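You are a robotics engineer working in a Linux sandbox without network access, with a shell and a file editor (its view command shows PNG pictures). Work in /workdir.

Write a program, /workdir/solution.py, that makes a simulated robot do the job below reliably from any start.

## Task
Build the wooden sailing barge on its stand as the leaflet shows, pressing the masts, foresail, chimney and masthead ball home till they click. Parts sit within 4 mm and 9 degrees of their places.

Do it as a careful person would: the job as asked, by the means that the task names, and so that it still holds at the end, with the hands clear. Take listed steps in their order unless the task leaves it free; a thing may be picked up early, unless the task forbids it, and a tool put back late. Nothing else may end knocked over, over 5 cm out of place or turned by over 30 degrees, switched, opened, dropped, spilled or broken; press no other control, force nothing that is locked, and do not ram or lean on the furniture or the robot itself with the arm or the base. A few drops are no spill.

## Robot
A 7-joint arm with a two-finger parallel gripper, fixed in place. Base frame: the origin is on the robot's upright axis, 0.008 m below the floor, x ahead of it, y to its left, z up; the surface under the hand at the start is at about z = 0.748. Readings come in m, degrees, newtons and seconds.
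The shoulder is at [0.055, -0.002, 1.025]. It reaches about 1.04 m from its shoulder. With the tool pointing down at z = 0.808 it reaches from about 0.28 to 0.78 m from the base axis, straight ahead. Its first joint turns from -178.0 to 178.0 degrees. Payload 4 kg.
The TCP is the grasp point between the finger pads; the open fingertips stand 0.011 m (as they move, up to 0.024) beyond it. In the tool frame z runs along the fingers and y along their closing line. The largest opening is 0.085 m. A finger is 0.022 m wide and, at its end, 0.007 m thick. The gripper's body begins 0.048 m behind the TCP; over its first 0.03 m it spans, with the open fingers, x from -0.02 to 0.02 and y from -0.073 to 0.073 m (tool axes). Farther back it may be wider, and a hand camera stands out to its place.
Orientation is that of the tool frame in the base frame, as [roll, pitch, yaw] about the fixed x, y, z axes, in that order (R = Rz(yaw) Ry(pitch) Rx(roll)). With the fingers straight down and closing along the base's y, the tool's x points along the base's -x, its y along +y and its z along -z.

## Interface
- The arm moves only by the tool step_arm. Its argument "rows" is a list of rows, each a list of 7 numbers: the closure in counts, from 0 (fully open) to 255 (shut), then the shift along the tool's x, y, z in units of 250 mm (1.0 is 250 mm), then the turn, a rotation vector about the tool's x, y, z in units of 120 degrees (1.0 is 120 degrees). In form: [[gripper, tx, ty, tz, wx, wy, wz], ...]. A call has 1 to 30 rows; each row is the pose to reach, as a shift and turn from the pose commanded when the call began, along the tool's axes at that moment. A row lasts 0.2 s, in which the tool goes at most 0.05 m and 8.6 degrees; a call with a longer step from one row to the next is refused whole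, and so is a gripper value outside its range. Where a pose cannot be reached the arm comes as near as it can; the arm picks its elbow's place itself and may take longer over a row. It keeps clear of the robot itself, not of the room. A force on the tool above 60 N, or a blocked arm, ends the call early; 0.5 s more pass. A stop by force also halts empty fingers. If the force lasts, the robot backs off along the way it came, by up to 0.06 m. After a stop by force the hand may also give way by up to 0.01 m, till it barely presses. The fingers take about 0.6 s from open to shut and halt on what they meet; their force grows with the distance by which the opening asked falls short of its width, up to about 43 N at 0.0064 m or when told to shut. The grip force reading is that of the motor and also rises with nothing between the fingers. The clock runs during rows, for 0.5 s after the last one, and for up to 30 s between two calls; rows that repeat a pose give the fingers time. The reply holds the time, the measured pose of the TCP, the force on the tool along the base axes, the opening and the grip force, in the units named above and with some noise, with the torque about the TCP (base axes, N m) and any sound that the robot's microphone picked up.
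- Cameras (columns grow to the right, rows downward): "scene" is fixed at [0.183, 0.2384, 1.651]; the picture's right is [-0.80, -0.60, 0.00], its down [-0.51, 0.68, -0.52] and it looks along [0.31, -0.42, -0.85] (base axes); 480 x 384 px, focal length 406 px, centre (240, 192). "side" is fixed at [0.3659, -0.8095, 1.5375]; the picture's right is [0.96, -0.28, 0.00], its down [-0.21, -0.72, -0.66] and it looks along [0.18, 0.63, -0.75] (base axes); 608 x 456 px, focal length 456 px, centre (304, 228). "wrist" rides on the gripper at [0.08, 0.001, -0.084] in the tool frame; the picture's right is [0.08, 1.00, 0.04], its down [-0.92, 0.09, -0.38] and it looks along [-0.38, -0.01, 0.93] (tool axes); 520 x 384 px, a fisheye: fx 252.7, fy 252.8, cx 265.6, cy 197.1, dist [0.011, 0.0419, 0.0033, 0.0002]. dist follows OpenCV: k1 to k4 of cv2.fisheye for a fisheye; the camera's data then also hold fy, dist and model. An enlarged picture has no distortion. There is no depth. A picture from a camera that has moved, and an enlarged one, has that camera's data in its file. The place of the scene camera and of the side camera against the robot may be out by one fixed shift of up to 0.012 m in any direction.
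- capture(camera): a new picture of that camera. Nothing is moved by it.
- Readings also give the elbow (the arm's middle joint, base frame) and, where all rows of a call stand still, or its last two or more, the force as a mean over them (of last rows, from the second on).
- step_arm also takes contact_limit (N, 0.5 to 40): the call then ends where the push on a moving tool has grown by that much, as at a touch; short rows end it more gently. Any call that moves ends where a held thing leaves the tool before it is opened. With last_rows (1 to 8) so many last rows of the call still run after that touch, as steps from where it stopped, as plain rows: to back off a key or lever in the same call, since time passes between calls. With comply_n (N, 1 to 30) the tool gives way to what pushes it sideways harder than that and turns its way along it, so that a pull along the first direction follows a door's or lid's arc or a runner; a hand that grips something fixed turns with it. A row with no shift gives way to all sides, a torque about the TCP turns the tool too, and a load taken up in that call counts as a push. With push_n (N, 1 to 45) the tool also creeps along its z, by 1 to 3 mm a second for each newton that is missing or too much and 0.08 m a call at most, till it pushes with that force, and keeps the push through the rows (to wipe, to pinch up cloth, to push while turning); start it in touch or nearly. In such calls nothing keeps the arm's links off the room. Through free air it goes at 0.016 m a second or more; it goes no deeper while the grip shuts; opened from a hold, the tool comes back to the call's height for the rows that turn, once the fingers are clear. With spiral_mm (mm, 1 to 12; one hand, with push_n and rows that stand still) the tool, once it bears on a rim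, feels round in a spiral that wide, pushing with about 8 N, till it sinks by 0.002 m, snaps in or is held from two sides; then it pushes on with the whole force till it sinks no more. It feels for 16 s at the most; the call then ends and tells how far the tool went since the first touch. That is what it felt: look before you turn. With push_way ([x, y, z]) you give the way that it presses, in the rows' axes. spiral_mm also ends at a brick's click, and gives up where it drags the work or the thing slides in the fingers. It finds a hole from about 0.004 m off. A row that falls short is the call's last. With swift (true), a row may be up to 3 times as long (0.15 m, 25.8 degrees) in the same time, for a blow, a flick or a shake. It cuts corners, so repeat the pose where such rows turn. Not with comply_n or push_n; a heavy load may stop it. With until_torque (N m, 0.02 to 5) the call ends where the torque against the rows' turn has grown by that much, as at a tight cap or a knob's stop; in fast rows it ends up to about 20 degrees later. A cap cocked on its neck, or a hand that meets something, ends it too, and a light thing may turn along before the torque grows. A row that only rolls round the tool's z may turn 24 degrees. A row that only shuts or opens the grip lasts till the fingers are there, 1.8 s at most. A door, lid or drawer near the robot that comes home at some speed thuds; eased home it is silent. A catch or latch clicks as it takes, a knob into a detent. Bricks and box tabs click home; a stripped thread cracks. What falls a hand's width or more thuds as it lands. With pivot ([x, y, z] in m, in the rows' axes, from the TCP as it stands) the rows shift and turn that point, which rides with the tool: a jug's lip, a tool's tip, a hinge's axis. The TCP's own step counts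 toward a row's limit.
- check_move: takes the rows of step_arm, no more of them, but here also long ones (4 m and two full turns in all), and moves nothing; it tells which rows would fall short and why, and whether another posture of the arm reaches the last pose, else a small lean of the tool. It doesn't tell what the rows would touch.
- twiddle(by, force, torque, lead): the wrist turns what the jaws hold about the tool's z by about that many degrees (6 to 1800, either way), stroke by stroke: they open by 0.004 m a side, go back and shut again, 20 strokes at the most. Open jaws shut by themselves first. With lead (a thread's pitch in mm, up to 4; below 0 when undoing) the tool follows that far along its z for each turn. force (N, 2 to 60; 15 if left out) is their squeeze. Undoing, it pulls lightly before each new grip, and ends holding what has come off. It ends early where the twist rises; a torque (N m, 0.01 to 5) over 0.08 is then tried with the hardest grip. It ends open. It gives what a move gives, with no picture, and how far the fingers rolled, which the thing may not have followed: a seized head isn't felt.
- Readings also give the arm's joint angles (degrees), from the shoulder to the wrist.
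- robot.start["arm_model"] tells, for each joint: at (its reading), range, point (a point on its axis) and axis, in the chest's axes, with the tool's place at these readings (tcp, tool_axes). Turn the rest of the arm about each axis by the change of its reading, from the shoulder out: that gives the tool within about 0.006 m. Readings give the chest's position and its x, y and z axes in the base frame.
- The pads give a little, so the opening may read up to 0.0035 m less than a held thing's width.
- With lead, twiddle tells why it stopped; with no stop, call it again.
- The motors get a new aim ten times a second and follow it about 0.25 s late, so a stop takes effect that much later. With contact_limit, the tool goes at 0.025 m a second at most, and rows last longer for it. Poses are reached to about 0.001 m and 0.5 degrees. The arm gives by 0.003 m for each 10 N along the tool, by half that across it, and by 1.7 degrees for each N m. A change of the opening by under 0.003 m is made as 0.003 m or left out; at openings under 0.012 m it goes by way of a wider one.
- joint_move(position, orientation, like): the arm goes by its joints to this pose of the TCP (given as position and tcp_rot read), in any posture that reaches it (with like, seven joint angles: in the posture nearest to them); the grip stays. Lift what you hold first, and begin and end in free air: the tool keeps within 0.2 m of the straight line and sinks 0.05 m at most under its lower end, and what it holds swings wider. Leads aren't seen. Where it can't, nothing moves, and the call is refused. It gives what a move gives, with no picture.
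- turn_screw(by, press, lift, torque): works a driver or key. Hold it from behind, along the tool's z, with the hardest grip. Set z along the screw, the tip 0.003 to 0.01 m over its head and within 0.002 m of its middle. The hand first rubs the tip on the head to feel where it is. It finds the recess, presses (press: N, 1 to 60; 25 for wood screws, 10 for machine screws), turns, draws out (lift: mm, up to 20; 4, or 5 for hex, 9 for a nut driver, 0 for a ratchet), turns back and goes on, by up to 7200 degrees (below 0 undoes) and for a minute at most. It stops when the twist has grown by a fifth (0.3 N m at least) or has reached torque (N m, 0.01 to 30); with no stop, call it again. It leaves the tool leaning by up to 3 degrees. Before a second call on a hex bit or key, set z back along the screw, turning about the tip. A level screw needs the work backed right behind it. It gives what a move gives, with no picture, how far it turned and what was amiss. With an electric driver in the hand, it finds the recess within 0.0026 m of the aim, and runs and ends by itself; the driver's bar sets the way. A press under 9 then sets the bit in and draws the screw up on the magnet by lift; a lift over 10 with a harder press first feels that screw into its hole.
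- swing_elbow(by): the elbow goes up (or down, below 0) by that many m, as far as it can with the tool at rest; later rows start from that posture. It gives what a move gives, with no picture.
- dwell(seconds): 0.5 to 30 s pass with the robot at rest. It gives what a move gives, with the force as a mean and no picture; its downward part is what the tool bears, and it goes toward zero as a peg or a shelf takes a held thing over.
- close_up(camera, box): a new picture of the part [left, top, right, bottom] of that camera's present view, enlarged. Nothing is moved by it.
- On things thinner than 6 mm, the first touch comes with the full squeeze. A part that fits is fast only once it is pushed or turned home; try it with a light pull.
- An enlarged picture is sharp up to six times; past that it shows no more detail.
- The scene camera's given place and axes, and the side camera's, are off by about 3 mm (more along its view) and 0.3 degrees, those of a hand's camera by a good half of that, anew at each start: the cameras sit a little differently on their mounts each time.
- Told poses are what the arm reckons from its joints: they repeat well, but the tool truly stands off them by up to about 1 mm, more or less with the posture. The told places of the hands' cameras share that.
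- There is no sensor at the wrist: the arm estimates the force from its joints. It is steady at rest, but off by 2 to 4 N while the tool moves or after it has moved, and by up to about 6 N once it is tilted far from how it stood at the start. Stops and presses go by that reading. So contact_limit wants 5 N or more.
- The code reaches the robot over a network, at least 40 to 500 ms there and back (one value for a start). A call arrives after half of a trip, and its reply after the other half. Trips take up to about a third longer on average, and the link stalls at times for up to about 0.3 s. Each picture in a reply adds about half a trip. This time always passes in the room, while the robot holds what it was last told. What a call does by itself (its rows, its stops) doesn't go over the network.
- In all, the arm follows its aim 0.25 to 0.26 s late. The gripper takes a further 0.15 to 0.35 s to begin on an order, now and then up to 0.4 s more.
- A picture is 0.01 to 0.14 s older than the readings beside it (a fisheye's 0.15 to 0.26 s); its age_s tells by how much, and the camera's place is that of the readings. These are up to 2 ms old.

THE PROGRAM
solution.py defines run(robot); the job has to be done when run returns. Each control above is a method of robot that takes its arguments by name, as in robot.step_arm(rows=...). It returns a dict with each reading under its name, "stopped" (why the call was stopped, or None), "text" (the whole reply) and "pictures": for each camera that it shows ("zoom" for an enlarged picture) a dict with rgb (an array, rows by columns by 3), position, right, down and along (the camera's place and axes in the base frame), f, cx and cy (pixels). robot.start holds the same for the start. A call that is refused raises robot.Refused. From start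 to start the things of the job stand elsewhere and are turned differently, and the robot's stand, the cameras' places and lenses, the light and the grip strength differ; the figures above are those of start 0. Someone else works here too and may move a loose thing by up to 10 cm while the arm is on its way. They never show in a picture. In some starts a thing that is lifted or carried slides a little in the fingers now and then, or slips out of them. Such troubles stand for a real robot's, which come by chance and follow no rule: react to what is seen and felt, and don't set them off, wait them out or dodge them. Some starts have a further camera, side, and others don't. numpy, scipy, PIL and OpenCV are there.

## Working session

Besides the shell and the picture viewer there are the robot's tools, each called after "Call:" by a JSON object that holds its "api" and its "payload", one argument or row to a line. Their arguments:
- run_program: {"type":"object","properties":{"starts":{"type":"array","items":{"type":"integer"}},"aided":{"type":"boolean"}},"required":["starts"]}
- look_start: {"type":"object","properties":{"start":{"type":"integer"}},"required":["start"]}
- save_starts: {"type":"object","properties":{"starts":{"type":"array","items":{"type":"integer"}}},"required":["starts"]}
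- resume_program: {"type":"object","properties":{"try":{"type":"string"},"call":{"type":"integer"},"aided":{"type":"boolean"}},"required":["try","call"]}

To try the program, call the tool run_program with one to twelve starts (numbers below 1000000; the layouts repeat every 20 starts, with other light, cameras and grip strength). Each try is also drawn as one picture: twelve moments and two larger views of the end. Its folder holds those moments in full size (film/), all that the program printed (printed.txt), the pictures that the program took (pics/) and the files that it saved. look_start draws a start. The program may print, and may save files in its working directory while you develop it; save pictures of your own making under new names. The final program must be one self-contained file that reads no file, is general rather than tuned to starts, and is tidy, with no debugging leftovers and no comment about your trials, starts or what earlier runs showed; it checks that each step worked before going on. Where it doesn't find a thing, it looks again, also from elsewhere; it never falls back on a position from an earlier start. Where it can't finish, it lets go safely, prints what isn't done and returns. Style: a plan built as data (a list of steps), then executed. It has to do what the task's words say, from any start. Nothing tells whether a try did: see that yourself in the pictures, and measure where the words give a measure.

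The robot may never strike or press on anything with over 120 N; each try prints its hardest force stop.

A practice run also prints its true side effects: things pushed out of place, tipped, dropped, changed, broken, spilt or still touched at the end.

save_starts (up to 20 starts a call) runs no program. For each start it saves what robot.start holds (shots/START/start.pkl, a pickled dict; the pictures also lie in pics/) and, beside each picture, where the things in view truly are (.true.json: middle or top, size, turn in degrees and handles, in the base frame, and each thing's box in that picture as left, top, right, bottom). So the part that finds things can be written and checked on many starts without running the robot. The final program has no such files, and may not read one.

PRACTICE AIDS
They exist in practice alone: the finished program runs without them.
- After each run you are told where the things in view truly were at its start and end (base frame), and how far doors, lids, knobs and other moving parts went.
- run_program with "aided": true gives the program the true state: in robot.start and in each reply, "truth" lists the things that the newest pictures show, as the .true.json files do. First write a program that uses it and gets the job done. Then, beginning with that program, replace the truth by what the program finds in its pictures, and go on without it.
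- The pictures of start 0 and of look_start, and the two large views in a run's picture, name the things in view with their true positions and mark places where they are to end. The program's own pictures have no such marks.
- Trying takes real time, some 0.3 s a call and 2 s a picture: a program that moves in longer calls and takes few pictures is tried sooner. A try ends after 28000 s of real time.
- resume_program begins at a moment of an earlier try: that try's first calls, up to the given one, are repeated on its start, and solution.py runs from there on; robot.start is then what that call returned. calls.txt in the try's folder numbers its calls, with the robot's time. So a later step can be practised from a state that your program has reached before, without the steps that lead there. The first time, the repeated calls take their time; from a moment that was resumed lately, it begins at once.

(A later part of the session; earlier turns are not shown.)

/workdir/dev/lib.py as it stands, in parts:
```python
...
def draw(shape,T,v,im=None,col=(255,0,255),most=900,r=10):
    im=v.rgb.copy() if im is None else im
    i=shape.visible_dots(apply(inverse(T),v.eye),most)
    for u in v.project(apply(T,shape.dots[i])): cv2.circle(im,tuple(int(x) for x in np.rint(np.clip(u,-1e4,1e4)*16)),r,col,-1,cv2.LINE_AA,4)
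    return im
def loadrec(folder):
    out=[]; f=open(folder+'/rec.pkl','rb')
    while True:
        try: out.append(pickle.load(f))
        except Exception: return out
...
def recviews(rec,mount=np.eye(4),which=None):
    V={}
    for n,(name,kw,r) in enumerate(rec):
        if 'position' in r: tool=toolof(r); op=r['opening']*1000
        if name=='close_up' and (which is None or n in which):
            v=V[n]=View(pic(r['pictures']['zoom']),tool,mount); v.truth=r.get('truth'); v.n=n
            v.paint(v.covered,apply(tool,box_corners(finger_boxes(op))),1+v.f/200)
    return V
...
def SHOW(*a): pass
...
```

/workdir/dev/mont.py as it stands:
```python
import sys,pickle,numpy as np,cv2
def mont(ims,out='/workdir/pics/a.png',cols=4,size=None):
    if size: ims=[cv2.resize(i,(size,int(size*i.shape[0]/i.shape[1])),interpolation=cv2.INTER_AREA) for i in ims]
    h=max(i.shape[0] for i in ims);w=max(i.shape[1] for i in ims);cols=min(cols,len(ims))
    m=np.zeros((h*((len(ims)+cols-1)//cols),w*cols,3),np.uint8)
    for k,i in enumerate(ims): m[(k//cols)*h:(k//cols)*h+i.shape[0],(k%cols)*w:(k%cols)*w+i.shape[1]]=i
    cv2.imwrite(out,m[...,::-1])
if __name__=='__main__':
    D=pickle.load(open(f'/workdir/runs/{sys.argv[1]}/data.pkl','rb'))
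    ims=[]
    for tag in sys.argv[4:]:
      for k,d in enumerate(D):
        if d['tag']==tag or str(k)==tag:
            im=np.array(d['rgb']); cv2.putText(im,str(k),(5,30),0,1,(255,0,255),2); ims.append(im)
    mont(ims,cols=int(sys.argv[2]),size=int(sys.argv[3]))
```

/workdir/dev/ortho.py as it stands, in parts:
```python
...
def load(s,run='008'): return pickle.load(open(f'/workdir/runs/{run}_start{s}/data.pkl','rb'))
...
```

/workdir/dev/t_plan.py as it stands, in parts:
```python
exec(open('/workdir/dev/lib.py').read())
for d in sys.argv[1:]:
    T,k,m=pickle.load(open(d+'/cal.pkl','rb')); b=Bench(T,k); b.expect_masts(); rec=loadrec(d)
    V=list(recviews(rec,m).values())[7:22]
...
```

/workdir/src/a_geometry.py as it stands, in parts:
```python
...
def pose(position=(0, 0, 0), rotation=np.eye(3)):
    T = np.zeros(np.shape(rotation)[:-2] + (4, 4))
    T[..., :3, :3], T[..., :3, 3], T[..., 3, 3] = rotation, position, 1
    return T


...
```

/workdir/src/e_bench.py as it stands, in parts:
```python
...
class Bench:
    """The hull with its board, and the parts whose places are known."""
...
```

View /workdir/runs/011_start0/film.png

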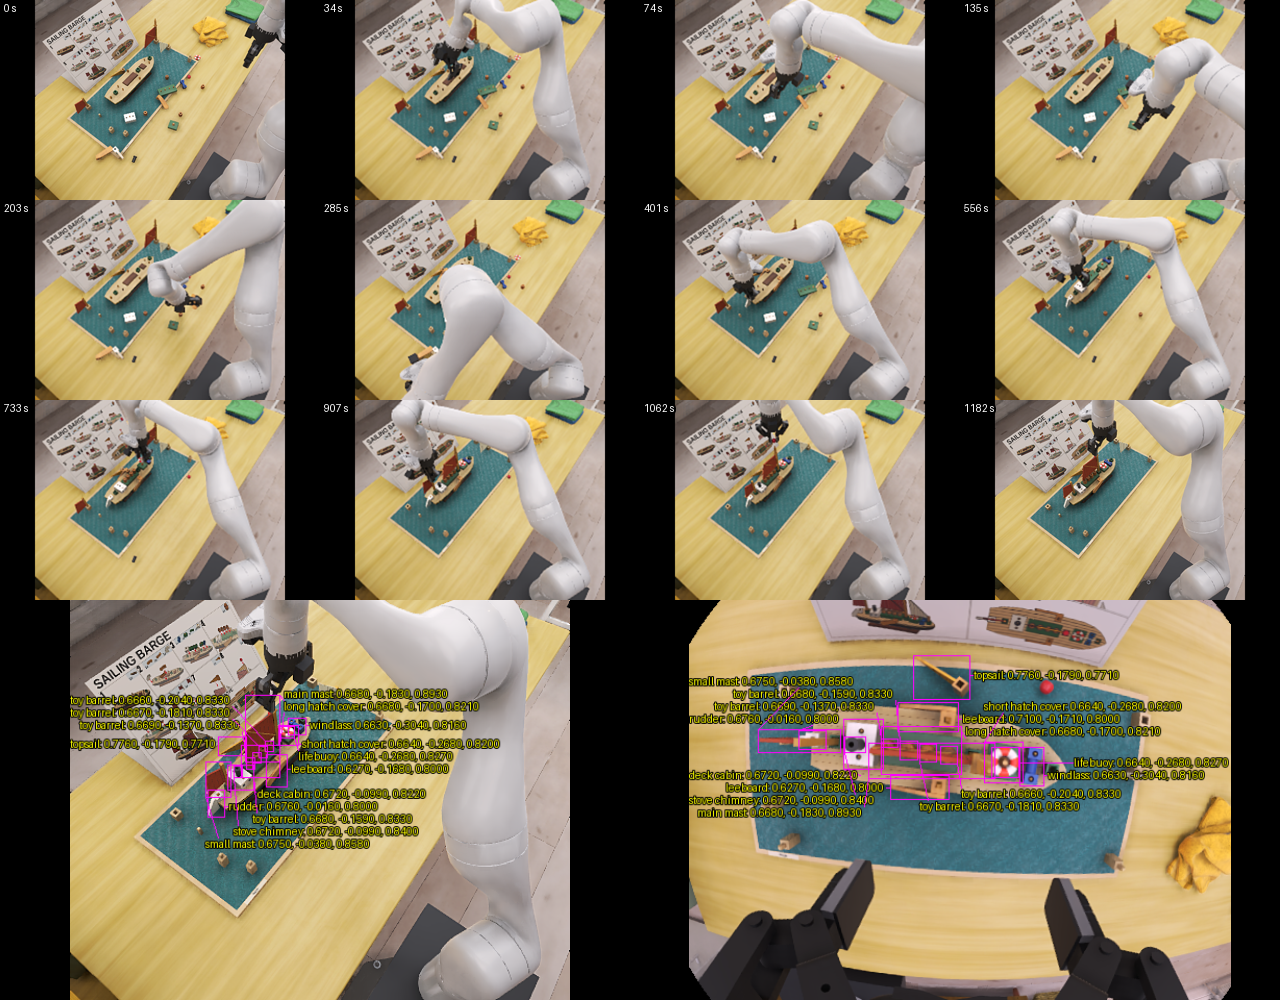

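```bash
cd /workdir && grep -v '^  #' runs/011_start0/log.txt | cut -c1-230 | head -210
```

```text
hull [ 674.22 -192.63  806.08] scale 0.9972 mount [-0.47 -2.06 -0.24]
search [('short hatch cover', np.float64(0.93), [372.2, -119.5, 761.8], 0), ('topsail', np.float64(0.93), [775.4, -178.6, 770.5], 5), ('deck cabin', np.float64(0.91), [551.0, -25.6, 772.2], 0), ('lifebuoy', np.float64(0.9), [502.6
STEP port leeboard
recognise port leeboard 1 score 0.81 moved [ 0.32 -0.51 -0.37] axis 0.8 up [0.44 0.9  0.02] others [np.float64(0.42)] vs truth [-0.01 -0.74 -0.37]
recognise port leeboard 2 score 0.70 moved [-0.14  0.51  0.76] axis 0.8 up [0.44 0.9  0.01] others [] vs truth [-0.15 -0.22  0.39]
take port leeboard cost 15.03 final False width 20.84 opening 32.84 polar [-24.14 464.03 790.81  10.34  -7.85  12.14] put [-41.41 422.57 782.4  -32.08   8.53 -13.48] axis [-0.35  0.    0.94] tip [-22.28   8.85  -0.25]
hold port leeboard [0.84] slid [ 0.3  -0.01  0.23] turned [0.02 0.71 0.8 ]
recognise port leeboard 1 score 0.73 moved [-0.75 -0.34 -1.26] axis 0.3 up [0.   0.81 0.58] others [] vs truth [-0.26 -0.55 -0.44]
recognise port leeboard 2 score 0.69 moved [0.06 0.67 0.27] axis 0.3 up [0.   0.81 0.58] others [] vs truth [-0.2   0.12 -0.17]
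take port leeboard cost 9.69 final False width 17.01 opening 29.01 polar [-46.6  448.21 774.7   45.06  13.4  106.58] put [-39.87 445.77 782.03 -19.79  11.71 131.32] axis [1. 0. 0.] tip [ 0.   -2.89  8.89]
hold port leeboard [0.86] slid [ 0.07 -0.01  0.08] turned [-0.6  -0.02 -0.03]
recognise port leeboard 1 score 0.87 moved [-0.42  0.27 -0.77] axis 0.2 up [-0.37  0.    0.93] others [] vs truth [ 0.16  0.35 -0.49]
recognise port leeboard 2 score 0.82 moved [-0.24  0.23  0.37] axis 0.5 up [-0.36  0.    0.93] others [] vs truth [-0.08  0.58 -0.12]
take port leeboard cost 1.84 final True width 24.63 opening 36.63 polar [-39.67 442.75 779.39 -13.48  16.47  39.37] put [-17.18 687.09 835.74   0.     0.05 -71.74] axis [-0. -1. -0.] tip [0.   3.79 5.38]
hold port leeboard [0.83] slid [ 0.08 -0.16  0.07] turned [-0.31 -1.08  0.13]
hold port leeboard [0.88] slid [0.31 0.29 0.25] turned [-0.01  0.09 -0.06]
host hull 0.84 [0.05 0.1  0.  ] [-0.    0.    0.02]
line_up [-0.06 -0.49 11.87] 0.49
hold port leeboard [0.89] slid [-0.52 -0.27 -0.4 ] turned [-0.07 -0.11  0.01]
host hull 0.87 [0.07 0.28 0.  ] [-0.    0.   -0.02]
line_up [ 0.06 -0.08 -0.34] 0.28
insert port leeboard short 1.00
host hull 0.87 [-0.21  0.33  0.  ] [ 0.  0. -0.]
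inspect port leeboard 0.88 [0.04 0.1  0.59] [-1.26 -2.09 -0.28]
STEP starboard leeboard
recognise starboard leeboard 1 score 0.84 moved [ 0.26 -0.45 -0.21] axis 0.4 up [ 0.18 -0.98 -0.01] others [] vs truth [-0.46  0.81 -0.44]
recognise starboard leeboard 2 score 0.80 moved [-0.17  0.1   0.27] axis 0.5 up [ 0.18 -0.98 -0.  ] others [] vs truth [-0.63  0.91 -0.17]
take starboard leeboard cost 9.62 final False width 20.84 opening 32.84 polar [ 19.94 502.57 787.33  -6.54   0.33  54.09] put [-45.47 413.77 782.4   31.53 -10.39 -19.64] axis [ 0.35 -0.   -0.94] tip [-22.28  -8.85  -0.25]
hold starboard leeboard [0.8] slid [-0.12 -0.16 -0.1 ] turned [0.26 0.17 0.29]
recognise starboard leeboard 1 score 0.83 moved [-0.86  0.02 -0.62] axis 0.2 up [ 0.   -0.81  0.59] others [np.float64(0.47)] vs truth [-0.36 -0.35 -0.42]
recognise starboard leeboard 2 score 0.70 moved [-0.77  0.24  0.27] axis 0.7 up [-0.   -0.81  0.58] others [] vs truth [-1.13 -0.11 -0.14]
take starboard leeboard cost 4.46 final True width 17.01 opening 29.01 polar [-43.48 452.71 777.38 -16.59  18.07  42.77] put [-19.71 606.48 837.09  10.65 -28.    20.79] axis [1. 0. 0.] tip [0.   6.98 9.65]
hold starboard leeboard [0.92] slid [-0.05 -0.07 -0.1 ] turned [ 0.01  0.   -0.02]
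hold starboard leeboard [0.89] slid [ 0.01 -0.45 -0.  ] turned [-0.08  0.16  0.05]
host hull 0.88 [-0.07 -0.01  0.  ] [ 0. -0. -0.]
line_up [-0.16  0.42 12.06] 0.47
hold starboard leeboard [0.78] slid [ 0.03 -0.34  0.02] turned [0.03 0.29 0.35]
host hull 0.90 [-0.13  0.31  0.  ] [ 0.   -0.    0.01]
line_up [-0.25 -0.03 -0.4 ] 0.27
insert starboard leeboard short -0.17
host hull 0.84 [0.04 0.19 0.  ] [ 0.   -0.    0.01]
inspect starboard leeboard 0.86 [ 0.12  0.05 -0.47] [-0.06 -1.78 -0.23]
STEP rudder
recognise rudder 1 score 0.92 moved [ 0.01 -0.51 -0.03] axis 0.1 up [-0.  0.  1.] others [np.float64(0.48), np.float64(0.53)] vs truth [-0.38 -0.5  -0.74]
recognise rudder 2 score 0.90 moved [-0.14  0.13  1.13] axis 0.0 up [-0.  0.  1.] others [] vs truth [-0.52 -0.37  0.39]
take rudder cost 0.99 final True width 17.07 opening 29.07 polar [ 16.51 450.01 813.18   0.07   0.13 -23.1 ] put [ -3.38 612.35 833.18   0.01   0.05 -85.54] axis [-0. -1. -0.] tip [-1.65  0.    2.43]
hold rudder [0.88] slid [0.43 0.07 0.35] turned [0.27 1.87 0.41]
hold rudder [0.85] slid [-0.04  0.38 -0.01] turned [-0.14  0.33 -0.52]
host hull 0.99 [-0.06 -0.23 -0.  ] [-0.  0. -0.]
line_up [ 0.57 -0.18 13.12] 0.76
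hold rudder [0.88] slid [ 0.02 -0.15  0.01] turned [-0.23 -0.11  0.04]
host hull 0.98 [-0.26  0.14  0.01] [-0.  0. -0.]
line_up [-0.62  0.53 -1.11] 0.81
insert rudder short 0.93
host hull 0.96 [-0.08 -0.18  0.  ] [-0.    0.   -0.01]
inspect rudder 0.90 [ 0.08 -0.04  0.49] [ 0.74 -2.14 -0.16]
STEP windlass
recognise windlass 1 score 0.88 moved [ 0.17 -0.    0.36] axis 0.3 up [ 0.12 -0.19  0.97] others [np.float64(0.67), np.float64(0.7)] vs truth [-0.17  0.52 -0.42]
recognise windlass 2 score 0.90 moved [ 0.05 -0.07 -0.12] axis 0.3 up [ 0.12 -0.19  0.97] others [np.float64(0.55), np.float64(0.66)] vs truth [-0.11  0.46 -0.54]
take windlass cost 0.85 final True width 43.68 opening 55.68 polar [-39.89 518.81 779.51   1.27 -11.04 -80.88] put [-26.58 689.26 832.66  -6.65  -3.43 -62.34] axis [0. 1. 0.] tip [-0.65  0.    4.42]
hold windlass [0.94] slid [-0.26 -0.03 -0.19] turned [-0.54 -0.67 -0.13]
hold windlass [0.95] slid [0.22 0.16 0.2 ] turned [-0.3   0.36 -0.21]
host hull 0.95 [0.11 0.18 0.  ] [-0.    0.   -0.01]
line_up [-0.66 -0.53 11.89] 0.69
hold windlass [0.9] slid [-0.34  0.01 -0.24] turned [-0.11  0.04 -0.13]
host hull 0.93 [0.15 0.42 0.  ] [-0.  0.  0.]
line_up [ 0.13 -0.66  0.37] 0.31
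insert windlass short 1.32
host hull 0.93 [ 0.2   0.25 -0.  ] [-0.    0.   -0.01]
inspect windlass 0.88 [0.16 0.01 0.55] [ 0.45  0.45 -0.3 ]
STEP short hatch cover
recognise short hatch cover 1 score 0.84 moved [ 0.18 -0.22  0.02] axis 0.1 up [-0.  0.  1.] others [np.float64(0.45), np.float64(0.46)] vs truth [-0.66  0.24 -0.14]
recognise short hatch cover 2 score 0.90 moved [0.03 0.26 0.16] axis 0.1 up [-0.    0.01  1.  ] others [] vs truth [-0.62  0.49  0.01]
take short hatch cover cost 2.93 final True width 41.44 opening 53.44 polar [-21.81 338.72 775.61   5.55   4.98 -50.33] put [-23.5  671.34 833.54  -6.82  -3.07 114.58] axis [0. 1. 0.] tip [-3.7   0.    4.97]
hold short hatch cover [0.84] slid [-0.03  0.12  0.05] turned [-0.02  1.    0.21]
hold short hatch cover [0.88] slid [ 0.05 -0.34  0.07] turned [ 0.3  -3.12 -0.11]
host hull 0.93 [-0.05 -0.27  0.  ] [ 0.01  0.   -0.  ]
line_up [-0.29 -0.76 12.72] 3.31
hold short hatch cover [0.86] slid [-0.47 -0.05 -0.33] turned [-0.05 -0.39 -0.05]
host hull 0.95 [ 0.1  -0.38  0.01] [-0.    0.01  0.02]
line_up [-0.3   0.28  0.41] 0.50
insert short hatch cover short 1.14
host hull 0.96 [ 0.04 -0.03 -0.  ] [0.01 0.   0.01]
inspect short hatch cover 0.93 [-0.05  0.19 -0.01] [-0.78 -0.17 -0.33]
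STEP long hatch cover
recognise long hatch cover 1 score 0.92 moved [-0.19  0.49  0.  ] axis 0.1 up [0. 0. 1.] others [np.float64(0.5)] vs truth [-0.22  0.45 -0.05]
recognise long hatch cover 2 score 0.86 moved [ 0.19 -0.05 -0.04] axis 0.1 up [-0.  0.  1.] others [] vs truth [-0.03  0.4  -0.09]
take long hatch cover cost 1.96 final True width 41.40 opening 53.40 polar [-29.73 511.32 783.29  -0.04   0.14 -91.84] put [-16.   638.68 832.77   0.     0.05 107.08] axis [0. 1. 0.] tip [0.   0.   3.98]
hold long hatch cover [0.89] slid [-0.13  0.54 -0.09] turned [-0.03  0.32 -0.03]
hold long hatch cover [0.92] slid [-0.17 -0.47 -0.12] turned [-0.21 -0.03 -0.07]
host hull 0.80 [ 0.17  0.29 -0.  ] [-0.    0.    0.01]
line_up [-0.28 -0.6  12.25] 0.61
hold long hatch cover [0.92] slid [0.08 0.17 0.08] turned [ 0.16 -0.08  0.01]
host hull 0.85 [-0.1   0.02 -0.01] [-0.    0.    0.01]
line_up [ 0.28  0.87 -0.23] 0.31
insert long hatch cover short 0.35
host hull 0.85 [ 0.11 -0.11 -0.  ] [-0.    0.    0.01]
inspect long hatch cover 0.89 [-0.05 -0.13  0.62] [ 0.52  0.25 -0.23]
STEP deck cabin
recognise deck cabin 1 score 0.98 moved [ 0.85 -0.66 -0.01] axis 0.2 up [-0.  0.  1.] others [np.float64(0.55), np.float64(0.56)] vs truth [-0.15 -0.23 -0.77]
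recognise deck cabin 2 score 0.88 moved [-0.31  0.16  1.13] axis 0.2 up [0. 0. 1.] others [] vs truth [-0.46 -0.06  0.36]
take deck cabin cost 2.00 final True width 49.54 opening 61.54 polar [ -3.03 492.25 782.9   -0.07   0.12 -34.68] put [ -9.68 621.43 831.22   0.01   0.05 -79.23] axis [-0. -1. -0.] tip [0.   0.   3.67]
hold deck cabin [0.97] slid [-0.32  0.09 -0.18] turned [ 0.11 -0.18 -0.05]
hold deck cabin [0.98] slid [ 0.36 -0.17  0.34] turned [0.3  0.08 0.01]
host hull 0.91 [-0.07 -0.69 -0.  ] [ 0.    0.   -0.02]
line_up [-0.54  0.12 11.66] 0.18
hold deck cabin [0.92] slid [-0.38 -0.28 -0.24] turned [-0.07 -0.38 -0.08]
host hull 0.90 [-0.38 -0.52 -0.01] [-0.  0.  0.]
line_up [0.08 0.34 0.7 ] 0.35
insert deck cabin short 1.25
host hull 0.95 [-0.04 -0.41 -0.01] [0.   0.   0.01]
inspect deck cabin 0.95 [-0.2  -0.1   0.57] [ 0.13 -0.11 -0.22]
STEP barrel
recognise barrel 1 score 0.97 moved [0.53 0.1  0.02] axis 0.1 up [ 0. -0.  1.] others [np.float64(0.89)] vs truth [-0.35  0.48 -0.55]
recognise barrel 2 score 0.96 moved [-0.05  0.13  0.18] axis 0.2 up [0. 0. 1.] others [np.float64(0.42), np.float64(0.88)] vs truth [-0.4   0.61 -0.37]
take barrel cost 0.05 final True width 19.05 opening 31.05 polar [-50.63 495.94 776.19   0.07  -0.   -23.76] put [-18.83 649.75 849.84  -0.41   0.45  94.7 ] axis [0. 1. 0.] tip [0.   0.   3.47]
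hold barrel [1.0] slid [-0.29 -0.17 -0.23] turned [-0.1   0.19  0.01]
hold barrel [1.01] slid [0.08 0.1  0.02] turned [0.1  0.21 0.03]
host long hatch cover 0.91 [-0.19 -0.18 -0.  ] [ 0.03  0.13 -0.06]
line_up [-0.05 -0.45 11.01] 0.31
hold barrel [1.0] slid [-0.11  0.03 -0.1 ] turned [ 0.02 -0.21 -0.03]
host long hatch cover 0.94 [0.03 0.03 0.  ] [ 0.48  0.14 -0.02]
line_up [-0.15 -0.8  -0.59] 0.56
insert barrel short -0.32
host long hatch cover 0.93 [ 0.04 -0.86  0.  ] [ 0.13 -0.17  0.13]
inspect barrel 0.93 [ 0.2  -0.31 -0.01] [ 0.52 -0.69  0.25]
STEP barrel
recognise barrel 1 score 0.96 moved [-0.09 -0.07 -0.03] axis 0.1 up [0. 0. 1.] others [np.float64(0.89)] vs truth [-0.5  -0.12  0.06]
recognise barrel 2 score 0.89 moved [0.06 0.18 0.25] axis 0.1 up [-0.  0.  1.] others [np.float64(0.82)] vs truth [-0.44  0.06  0.32]
take barrel cost 0.05 final True width 19.05 opening 31.05 polar [ -10.85  456.72  784.88    0.15    0.01 -116.65] put [-16.94 642.51 849.74  -0.39   0.46 -72.19] axis [0. 1. 0.] tip [0.   0.   3.47]
hold barrel [1.0] slid [0.11 0.24 0.12] turned [-0.    0.12 -0.04]
hold barrel [1.02] slid [-0.57 -0.32 -0.44] turned [ 0.06  0.01 -0.02]
host long hatch cover 0.95 [ 0.24 -0.61  0.01] [ 0.05 -0.21  0.08]
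line_up [-0.25  0.75 11.99] 0.30
hold barrel [0.98] slid [0.1  0.36 0.08] turned [-0.05 -0.04 -0.07]
host long hatch cover 0.95 [-0.04 -0.66  0.01] [ 0.07 -0.13  0.25]
line_up [-0.13  0.29 -0.18] 0.34
insert barrel short 0.18
host long hatch cover 0.91 [ 0.33 -0.68  0.  ] [-0.02 -0.27  0.28]
inspect barrel 0.94 [ 0.03 -0.13 -0.57] [ 0.34 -0.74  1.12]
STEP barrel
recognise barrel 1 score 0.97 moved [ 0.42 -0.13  0.01] axis 0.3 up [ 0. -0.  1.] others [np.float64(0.9)] vs truth [-0.06 -0.19 -0.57]
recognise barrel 2 score 0.90 moved [-0.43 -0.12  0.6 ] axis 0.1 up [ 0. -0.  1.] others [np.float64(0.44), np.float64(0.76)] vs truth [-0.49 -0.31  0.03]
take barrel cost 0.21 final True width 19.05 opening 31.05 polar [-30.02 368.2  777.94  -3.98   6.17  32.25] put [-15.21 636.64 851.01   6.83   2.55 -73.96] axis [0. 1. 0.] tip [0.85 0.   5.02]
hold barrel [1.0] slid [ 0.13 -0.3   0.16] turned [ 0.08 -0.45  0.04]
hold barrel [0.99] slid [0.24 0.43 0.19] turned [-0.04  0.28 -0.02]
host long hatch cover 0.96 [ 0.23 -0.97  0.01] [-0.08 -0.26  0.12]
line_up [-1.14  1.44 10.76] 0.45
hold barrel [0.99] slid [-0.25 -0.63 -0.24] turned [ 0.05  0.45 -0.01]
host long hatch cover 0.97 [ 0.33 -0.    0.01] [-0.51 -0.3   0.26]
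line_up [ 0.4  -0.73 -0.16] 0.12
insert barrel short 0.50
host long hatch cover 0.94 [ 0.29 -0.73  0.01] [ 0.06 -0.31  0.16]
inspect barrel 0.93 [ 0.03 -0.38  0.07] [ 0.39  0.44 -0.61]
STEP barrel
recognise barrel 1 score 0.97 moved [ 0.44 -0.63 -0.02] axis 0.3 up [ 0. -0.  1.] others [np.float64(0.9)] vs truth [-0.43 -0.5   0.08]
recognise barrel 2 score 0.95 moved [-0.17  0.18  0.34] axis 0.3 up [-0.  0.  1.] others [np.float64(0.88)] vs truth [-0.61 -0.32  0.42]
take barrel cost 0.06 final True width 19.05 opening 31.05 polar [-32.85 584.98 784.98  -0.02   0.12 -25.6 ] put [-13.04 630.19 849.56  -0.36   0.49 -76.1 ] axis [0. 1. 0.] tip [0.   0.   3.47]
hold barrel [1.02] slid [ 0.32 -0.    0.32] turned [ 0.16 -0.41 -0.01]
hold barrel [1.0] slid [-0.16 -0.43 -0.11] turned [ 0.2   0.51 -0.  ]
host long hatch cover 0.93 [-0.07 -0.65  0.  ] [ 0.38 -0.2   0.04]
line_up [-0.45 -0.13 12.16] 0.45
hold barrel [1.0] slid [-0.23  0.24 -0.14] turned [ 0.12 -0.21  0.01]
host long hatch cover 0.94 [ 0.21 -0.76  0.  ] [-0.22 -0.04  0.03]
line_up [-0.46 -0.13  0.28] 0.39
insert barrel short 0.54
host long hatch cover 0.95 [ 0.29 -0.76  0.01] [-0.76 -0.1   0.2 ]
inspect barrel 0.92 [0.17 0.28 0.53] [-0.48  0.4  -0.75]
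STEP lifebuoy
recognise lifebuoy 1 score 0.94 moved [-0.01 -0.02 -0.01] axis 0.0 up [ 0. -0.  1.] others [] vs truth [-0.46 -0.09 -0.79]
recognise lifebuoy 2 score 0.93 moved [-0.    0.19  0.23] axis 0.1 up [0. 0. 1.] others [] vs truth [-0.46  0.09 -0.57]
take lifebuoy cost 1.10 final True width 34.90 opening 46.90 polar [-50.82 700.43 774.92   0.05   0.03 -31.74] put [-23.98 674.77 847.82  -0.48   0.69 114.74] axis [0. 1. 0.] tip [0.   0.   3.29]
hold lifebuoy [0.94, 0.9, 0.91, 0.62, 0.9, 0.9] slid [0.82 0.13 0.69] turned [ 0.08  0.85 -0.15]
hold lifebuoy [0.95, 0.92, 0.92, 0.92, 0.72, 0.92] slid [-0.83 -0.36 -0.61] turned [ 0.13  0.21 -0.  ]
host short hatch cover 0.74 [ 0.19 -0.25  0.  ] [-0.36 -0.04  0.05]
line_up [ 0.11 -0.17 13.06] 0.55
hold lifebuoy [0.88] slid [ 0.59 -0.02  0.48] turned [-0.21 -0.19 -0.08]
host short hatch cover 0.69 [ 0.03 -0.29 -0.  ] [-0.26  0.03  0.07]
line_up [ 0.5  -0.62 -0.44] 0.65
insert lifebuoy short 1.33
host short hatch cover 0.79 [ 0.21 -0.8   0.  ] [-0.16 -0.16  0.22]
inspect lifebuoy 0.87 [0.18 0.37 0.99] [-0.7   1.22 -0.38]
STEP chimney
recognise chimney 1 score 0.76 moved [ 0.02 -0.31  0.44] axis 3.0 up [0.76 0.65 0.01] others [np.float64(0.47), np.float64(0.48)] vs truth [-0.39  0.44 -0.2 ]
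recognise chimney 2 score 0.74 moved [0.19 0.17 0.15] axis 0.8 up [0.78 0.63 0.02] others [] vs truth [-0.21  0.62 -0.05]
take chimney cost 3.55 final True width 16.29 opening 28.29 polar [ 14.94 368.53 778.55  21.53  -4.63 -85.26] put [ -7.66 617.98 852.   -66.63  -9.9  -81.36] axis [0. 1. 0.] tip [-0.32  0.   15.48]
hold chimney [0.93] slid [-0.2   0.08 -0.11] turned [-0.04  4.27 -0.11]
hold chimney [0.9] slid [ 0.04 -0.05  0.05] turned [-0.07  0.03 -0.17]
host deck cabin 0.93 [-0.01 -0.67 -0.  ] [-0.02 -0.05  0.  ]
line_up [-0.26  0.44 12.64] 0.28
hold chimney [0.96] slid [0.21 0.06 0.19] turned [-0.05  0.1   0.01]
host deck cabin 0.96 [-0.03 -0.6   0.  ] [-0.07 -0.01 -0.03]
line_up [-0.35  0.55  0.6 ] 0.36
insert chimney short 2.67
press short 0.37 []
host deck cabin 0.92 [ 0.35  0.27 -0.  ] [-0.32  0.    0.17]
inspect chimney 0.88 [ 0.09 -0.03 -0.07] [-0.09 -0.78 -0.01]
STEP foresail
recognise foresail 1 score 0.74 moved [ 0.15  1.46 -1.12] axis 1.6 up [ 0.03 -0.01  1.  ] others [] vs truth None
TROUBLE foresail there is no room to grasp it
recognise foresail 1 score 0.72 moved [-0.1   0.38 -0.03] axis 0.1 up [ 0.03 -0.01  1.  ] others [] vs truth None
TROUBLE foresail there is no room to grasp it
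recognise foresail 1 score 0.90 moved [-0.31 -0.19  0.27] axis 0.7 up [ 0.02 -0.    1.  ] others [] vs truth None
TROUBLE foresail there is no room to grasp it
recognise foresail 1 score 0.91 moved [ 0.05 -0.05 -0.12] axis 0.0 up [ 0.02 -0.    1.  ] others [] vs truth None
TROUBLE foresail there is no room to grasp it
recognise foresail 1 score 0.78 moved [ 0.14 -0.   -0.05] axis 0.1 up [ 0.02 -0.    1.  ] others [] vs truth None
TROUBLE foresail there is no room to grasp it
recognise foresail 1 score 0.76 moved [ 0.1   0.21 -0.53] axis 0.7 up [ 0.03 -0.01  1.  ] others [] vs truth None
TROUBLE foresail there is no room to grasp it
```

```bash
cd /workdir && sed -i 's/np.float64(\([0-9.]*\))/\1/g' runs/011_start*/log.txt; for s in 0 1 2; do echo "== $s"; grep -A3 -B1 -E '^insert (chimney|main mast|small mast)' runs/011_start$s/log.txt | cut -c1-330; done | head -70
```

```text
== 0
  #368 step_arm 7 {'contact_limit': 6} t 792.90 [672.8 -83.3 855.2] F [1.0, 0.7, 0.6] op 16.0 j [25, 68, 17, 61, 46, 79, -125] stopped in row 7: the force on the tool changed by as much as was asked; the commanded pose now lies on the row's line, as far along as the tool got
insert chimney short 2.67
  #369 step_arm 13 {'contact_limit': 40} t 796.40 [673.3 -83.1 852.9] F [-4.9, 2.7, 23.1] op 16.0 j [25, 69, 18, 60, 46, 79, -126] heard: snap
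press short 0.37 []
  #370 step_arm 2  t 798.70 [674.2 -83.7 852. ] F [1.1, -0.8, -1.4] op 28.0 j [25, 69, 18, 60, 46, 79, -126] mean force: [0.63, -0.37, -1.04]
--
  #404 step_arm 9 {'contact_limit': 6} t 877.10 [ 667.5 -238.4  963.5] F [0.8, -0.8, 0.3] op 7.6 j [-56, 39, -43, 90, 20, 25, 14] stopped in row 9: the force on the tool changed by as much as was asked; the commanded pose now lies on the row's line, as far along as the tool got
insert main mast short 2.76
  #405 step_arm 13 {'contact_limit': 40} t 880.80 [ 667.8 -239.   961.9] F [-2.6, -0.6, 21.0] op 7.6 j [-56, 39, -43, 92, 20, 23, 14] heard: snap
press short 1.16 []
  #406 step_arm 2  t 882.90 [ 668.8 -238.6  961.9] F [1.5, -1.6, -0.3] op 19.2 j [-56, 39, -43, 92, 20, 23, 14] mean force: [0.78, -1.27, -0.05]
--
  #425 step_arm 9 {'contact_limit': 6} t 912.80 [672.6 -70.6 918.7] F [-0.1, -1.5, 0.4] op 7.6 j [-24, 56, -48, 56, 40, 83, 76] stopped in row 5: the force on the tool changed by as much as was asked; the commanded pose now lies on the row's line, as far along as the tool got
insert small mast short 17.72
  #426 step_arm 6 {'push_n': 12, 'spiral_mm': 3} t 919.70 [672.  -66.8 903.2] F [0.7, -1.0, 2.9] op 7.6 j [-23, 56, -47, 58, 40, 80, 75] mean force: [0.12, -1.1, 7.4] the tool went since the first touch: [-0.0006, 0.0038, -0.0158] stopped in row 6: it sank and bears again, or is held from two sides; the commanded pose is now the
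spiral short 2.22
  #427 step_arm 13 {'contact_limit': 40} t 923.20 [672.1 -69.2 901.8] F [-6.1, 0.3, 26.0] op 7.6 j [-24, 56, -47, 58, 40, 80, 76] heard: snap
== 1
  #337 step_arm 7 {'contact_limit': 6} t 603.20 [734.    6.5 845.4] F [-0.9, -1.6, 4.2] op 16.4 j [46, 99, 93, 45, -22, 78, -92]
insert chimney short 1.10
  #338 step_arm 12 {'contact_limit': 40} t 606.30 [734.3   6.3 843.5] F [-5.1, -0.9, 24.6] op 16.4 j [46, 100, 93, 44, -22, 79, -94] heard: snap
press short -0.80 []
  #339 step_arm 2  t 608.70 [734.7   6.4 843.6] F [-0.1, -1.4, -0.6] op 28.5 j [46, 99, 93, 44, -21, 79, -94] mean force: [-0.3, -1.32, -0.55]
--
  #373 step_arm 9 {'contact_limit': 6} t 675.50 [ 728.6 -151.2  961.4] F [-1.6, -0.1, 5.5] op 7.4 j [7, 40, 40, 80, -49, 46, 46]
insert main mast short 2.41
  #374 step_arm 13 {'contact_limit': 40} t 678.80 [ 727.8 -150.6  960.4] F [-6.8, 0.9, 24.0] op 8.2 j [7, 40, 40, 80, -49, 45, 46] heard: snap
press short 1.41 []
  #375 step_arm 2  t 681.10 [ 727.8 -150.5  960.4] F [-1.9, -0.6, -0.6] op 19.5 j [7, 40, 40, 81, -49, 45, 46] mean force: [-1.95, -0.61, -0.5]
== 2
  #330 step_arm 7 {'contact_limit': 6} t 655.20 [626.7 110.6 839.8] F [1.7, -2.6, 2.1] op 15.5 j [46, 74, 14, 62, 52, 88, -136] stopped in row 7: the force on the tool changed by as much as was asked; the commanded pose now lies on the row's line, as far along as the tool got
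insert chimney short 1.32
  #331 step_arm 12 {'contact_limit': 40} t 658.30 [626.8 111.  837.9] F [-5.3, -2.3, 27.0] op 15.5 j [46, 75, 15, 62, 52, 88, -136] heard: snap
press short -0.58 []
  #332 step_arm 2  t 660.60 [626.8 111.3 838.1] F [1.0, -2.5, 1.3] op 27.6 j [46, 75, 15, 62, 52, 88, -136] mean force: [0.73, -2.61, 1.62]
```

```bash
cd /workdir && cat > dev/lg.sh <<'E'
#!/bin/bash
# lg.sh run 'from-regex' nlines [nth]
awk -v p="$2" -v n="${4:-1}" '$0~p{c++} c>=n' /workdir/runs/$1/log.txt | head -${3:-40} | sed -e 's/np.float64(\([0-9.]*\))/\1/g' -e 's/; the commanded pose.*//' -e 's/the force on the tool changed by as much as was asked/touch/' -e "s/{'contact_limit': \([0-9]*\)}/cl\1/" -e 's/mean force: /mF/' -e 's/step_arm/sa/' -e 's/  */ /g' -e 's/\[ /[/g' -e 's/, /,/g'| cut -c1-260
E
chmod +x dev/lg.sh; dev/lg.sh 011_start0 'STEP masthead' 48; echo; grep -h heard runs/011_start*/log.txt | sed 's/.*heard/heard/' | sort | uniq -c
```

```text
STEP masthead ball
 #432 sa 15 t 935.30 [411.2 -413.9 843.9] F [1.3,-1.6,-0.7] op 85.2 j [-74,39,-35,105,46,27,64]
 #433 close_up
recognise masthead ball 1 score 0.84 moved [0.08 0.45 0.04] axis 0.1 up [-0. 0. 1.] others [0.72,0.8] vs truth None
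 #434 sa 11 t 940.50 [470.7 -396.3 822. ] F [1.9,-1.4,0.9] op 85.2 j [-52,54,-24,69,26,68,32]
 #435 close_up
recognise masthead ball 2 score 0.80 moved [-0.1 -0.32 -0.05] axis 0.1 up [-0. -0. 1.] others [0.58,0.6] vs truth None
take masthead ball cost 0.68 final True width 17.95 opening 29.95 polar [-44.53 567. 777.36 -6.04 4.58 53. ] put [-21.09 660.54 996.84 5.95 -4.53 -127.87] axis [-0. -1. -0.] tip [-4.42 0. 5.03]
 #436 sa 2 t 943.60 [470.6 -396.3 822.2] F [2.0,-1.4,0.9] op 29.6 j [-52,54,-24,69,26,68,32] mF[1.88,-1.45,0.98]
 #437 sa 1 t 944.70 [468.1 -397.4 806.6] F [2.4,-1.0,0.9] op 29.6 j [-52,55,-23,70,27,66,33]
 #438 sa 2 cl8 t 946.80 [464.2 -396.8 777. ] F [2.7,-1.3,0.9] op 29.6 j [-53,57,-24,72,28,62,32]
 #439 sa 2 t 948.50 [464.6 -397.3 777.5] F [2.9,-1.6,1.1] op 18.4 j [-53,57,-24,72,28,63,32] mF[2.77,-1.48,0.98]
 #440 sa 3 t 950.10 [464.7 -397.3 810. ] F [2.1,0.1,1.0] op 18.4 j [-53,54,-24,71,27,66,33]
 #441 close_up
hold masthead ball [0.86] slid [-0.11 -0.23 -0.08] turned [-0.06 3.92 -0.04]
 #442 sa 30 t 957.80 [648.3 -267.3 1024.5] F [2.3,-0.5,1.5] op 18.4 j [-29,46,-4,41,-4,88,-100]
 #443 sa 5 t 959.70 [674.9 -237.3 1024.8] F [0.5,-1.1,1.3] op 18.4 j [-26,47,-1,39,-9,87,-124]
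 #444 close_up
hold masthead ball [0.79] slid [0.44 0.06 0.34] turned [-0.26 1.13 -0.04]
host main mast 0.83 [0.41 0.09 0. ] [-0.05 0.12 0.09]
line_up [-0.93 0.65 11.22] 0.88
 #445 sa 1 cl8 t 961.80 [675.4 -237.7 1013.8] F [1.1,0.4,0.3] op 18.4 j [-26,47,-1,43,-10,84,-123]
 #446 close_up
hold masthead ball [0.82] slid [0.37 0.16 0.29] turned [-0.55 0.24 0.09]
host main mast 0.81 [0.25 -0.03 -0. ] [-0.02 0.08 0.09]
line_up [-0.32 0.46 -0.13] 0.70
 #447 sa 7 cl6 t 964.90 [674.7 -238.5 1000.5] F [1.4,-2.4,1.0] op 18.4 j [-28,46,-4,46,-8,80,-123] stopped in row 7: touch
insert masthead ball short 3.64
 #448 sa 14 cl40 t 968.60 [675.9 -237.9 997.7] F [-3.3,-0.4,20.5] op 18.0 j [-27,46,-3,48,-8,78,-122]
press short 0.84 []
 #449 sa 2 t 971.10 [675.5 -238. 997.4] F [1.5,-1.2,0.6] op 30.0 j [-27,45,-3,49,-8,77,-122] mF[1.2,-1.16,0.56]
 #450 sa 4 t 972.80 [667. -242.4 1024.8] F [1.8,-0.2,0.0] op 30.0 j [-28,45,-3,45,-8,82,-122]
 #451 sa 2 t 975.00 [667.1 -242.1 1024.1] F [1.9,-0.2,0.3] op 85.2 j [-28,45,-3,45,-8,82,-122] mF[1.8,-0.18,0.25]
 #452 close_up
host main mast 0.89 [0.43 0.25 0. ] [0.02 0.07 0.13]
inspect masthead ball 0.82 [0.11 0.02 3.07] [-0.17 -3.07 0.06]
TROUBLE masthead ball it did not stay on its seat
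 #453 sa 6 t 977.80 [687.1 -201.2 1077.3] F [1.4,-1.3,0.2] op 85.2 j [-16,35,2,56,0,70,-130]
 #454 close_up
recognise masthead ball 1 score 0.82 moved [-0.29 -0.05 0.23] axis 0.8 up [0.04 -0.01 1. ] others [] vs truth None
 #455 sa 22 t 983.90 [670.1 -236. 1043.8] F [2.6,-1.6,2.2] op 85.2 j [-26,49,-19,33,16,94,1]
 #456 close_up
recognise masthead ball 2 score 0.79 moved [0.02 0.02 -0.05] axis 1.7 up [0.03 0.01 1. ] others [] vs truth None
take masthead ball cost 0.09 final True width 17.95 opening 29.95 polar [-21.13 657.62 996.61 -1.12 -6.95 6.11] put [-21.09 657.61 993.35 -2.89 -6.84 -22.86] axis [-0. -1. -0.] tip [0.85 0. 1.53]
 #457 sa 2 t 986.50 [670.3 -235.3 1041.2] F [2.5,-2.5,1.2] op 29.6 j [-26,50,-19,33,16,94,0] mF[2.45,-2.48,1.14]
 #458 sa 1 t 987.70 [670. -234.5 1027.6] F [1.4,-1.2,0.3] op 29.6 j [-27,47,-19,40,16,87,0]
 #459 sa 2 cl8 t 989.80 [673.4 -237.6 995.6] F [1.4,-0.4,0.9] op 29.6 j [-28,48,-20,44,17,82,-1]
 #460 sa 2 t 991.50 [674.2 -237.6 995.5] F [2.1,-1.1,0.7] op 18.0 j [-28,48,-20,44,17,82,-1] mF[1.88,-1.04,0.75]

      8 heard: snap
```

```bash
cd /workdir && cat > dev/show.py <<'E'
# show.py run from to [cols] [size]  : overlays of SHOW records with call numbers in range
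exec(open('/workdir/dev/lib.py').read())
d='/workdir/runs/'+sys.argv[1]; T,k,m=pickle.load(open(d+'/cal.pkl','rb')); b=Bench(T,k); rec=loadrec(d)
S=[]; f=open(d+'/show.pkl','rb')
while True:
    try: S.append(pickle.load(f))
    except Exception: break
a,e=int(sys.argv[2]),int(sys.argv[3]); V=recviews(rec,m,range(a,e+1)); ims=[]
for n,v in V.items():
    im=v.rgb.copy(); t=str(n)
    for tag,no,vs,name,P,score,parts in S:
        if vs[0]==n: draw(b.shapes[name],P,v,im,most=300,r=14); t+=' %s %.2f'%(tag[:5],score)
    cv2.putText(im,t,(4,26),0,.9,(0,0,0),5); cv2.putText(im,t,(4,26),0,.9,(255,255,255),2); ims.append(im)
mont(ims,cols=int(sys.argv[4]) if len(sys.argv)>4 else 4,size=int(sys.argv[5]) if len(sys.argv)>5 else 330)
E
python3 dev/show.py 011_start0 430 470
```

```text
(no output)
```

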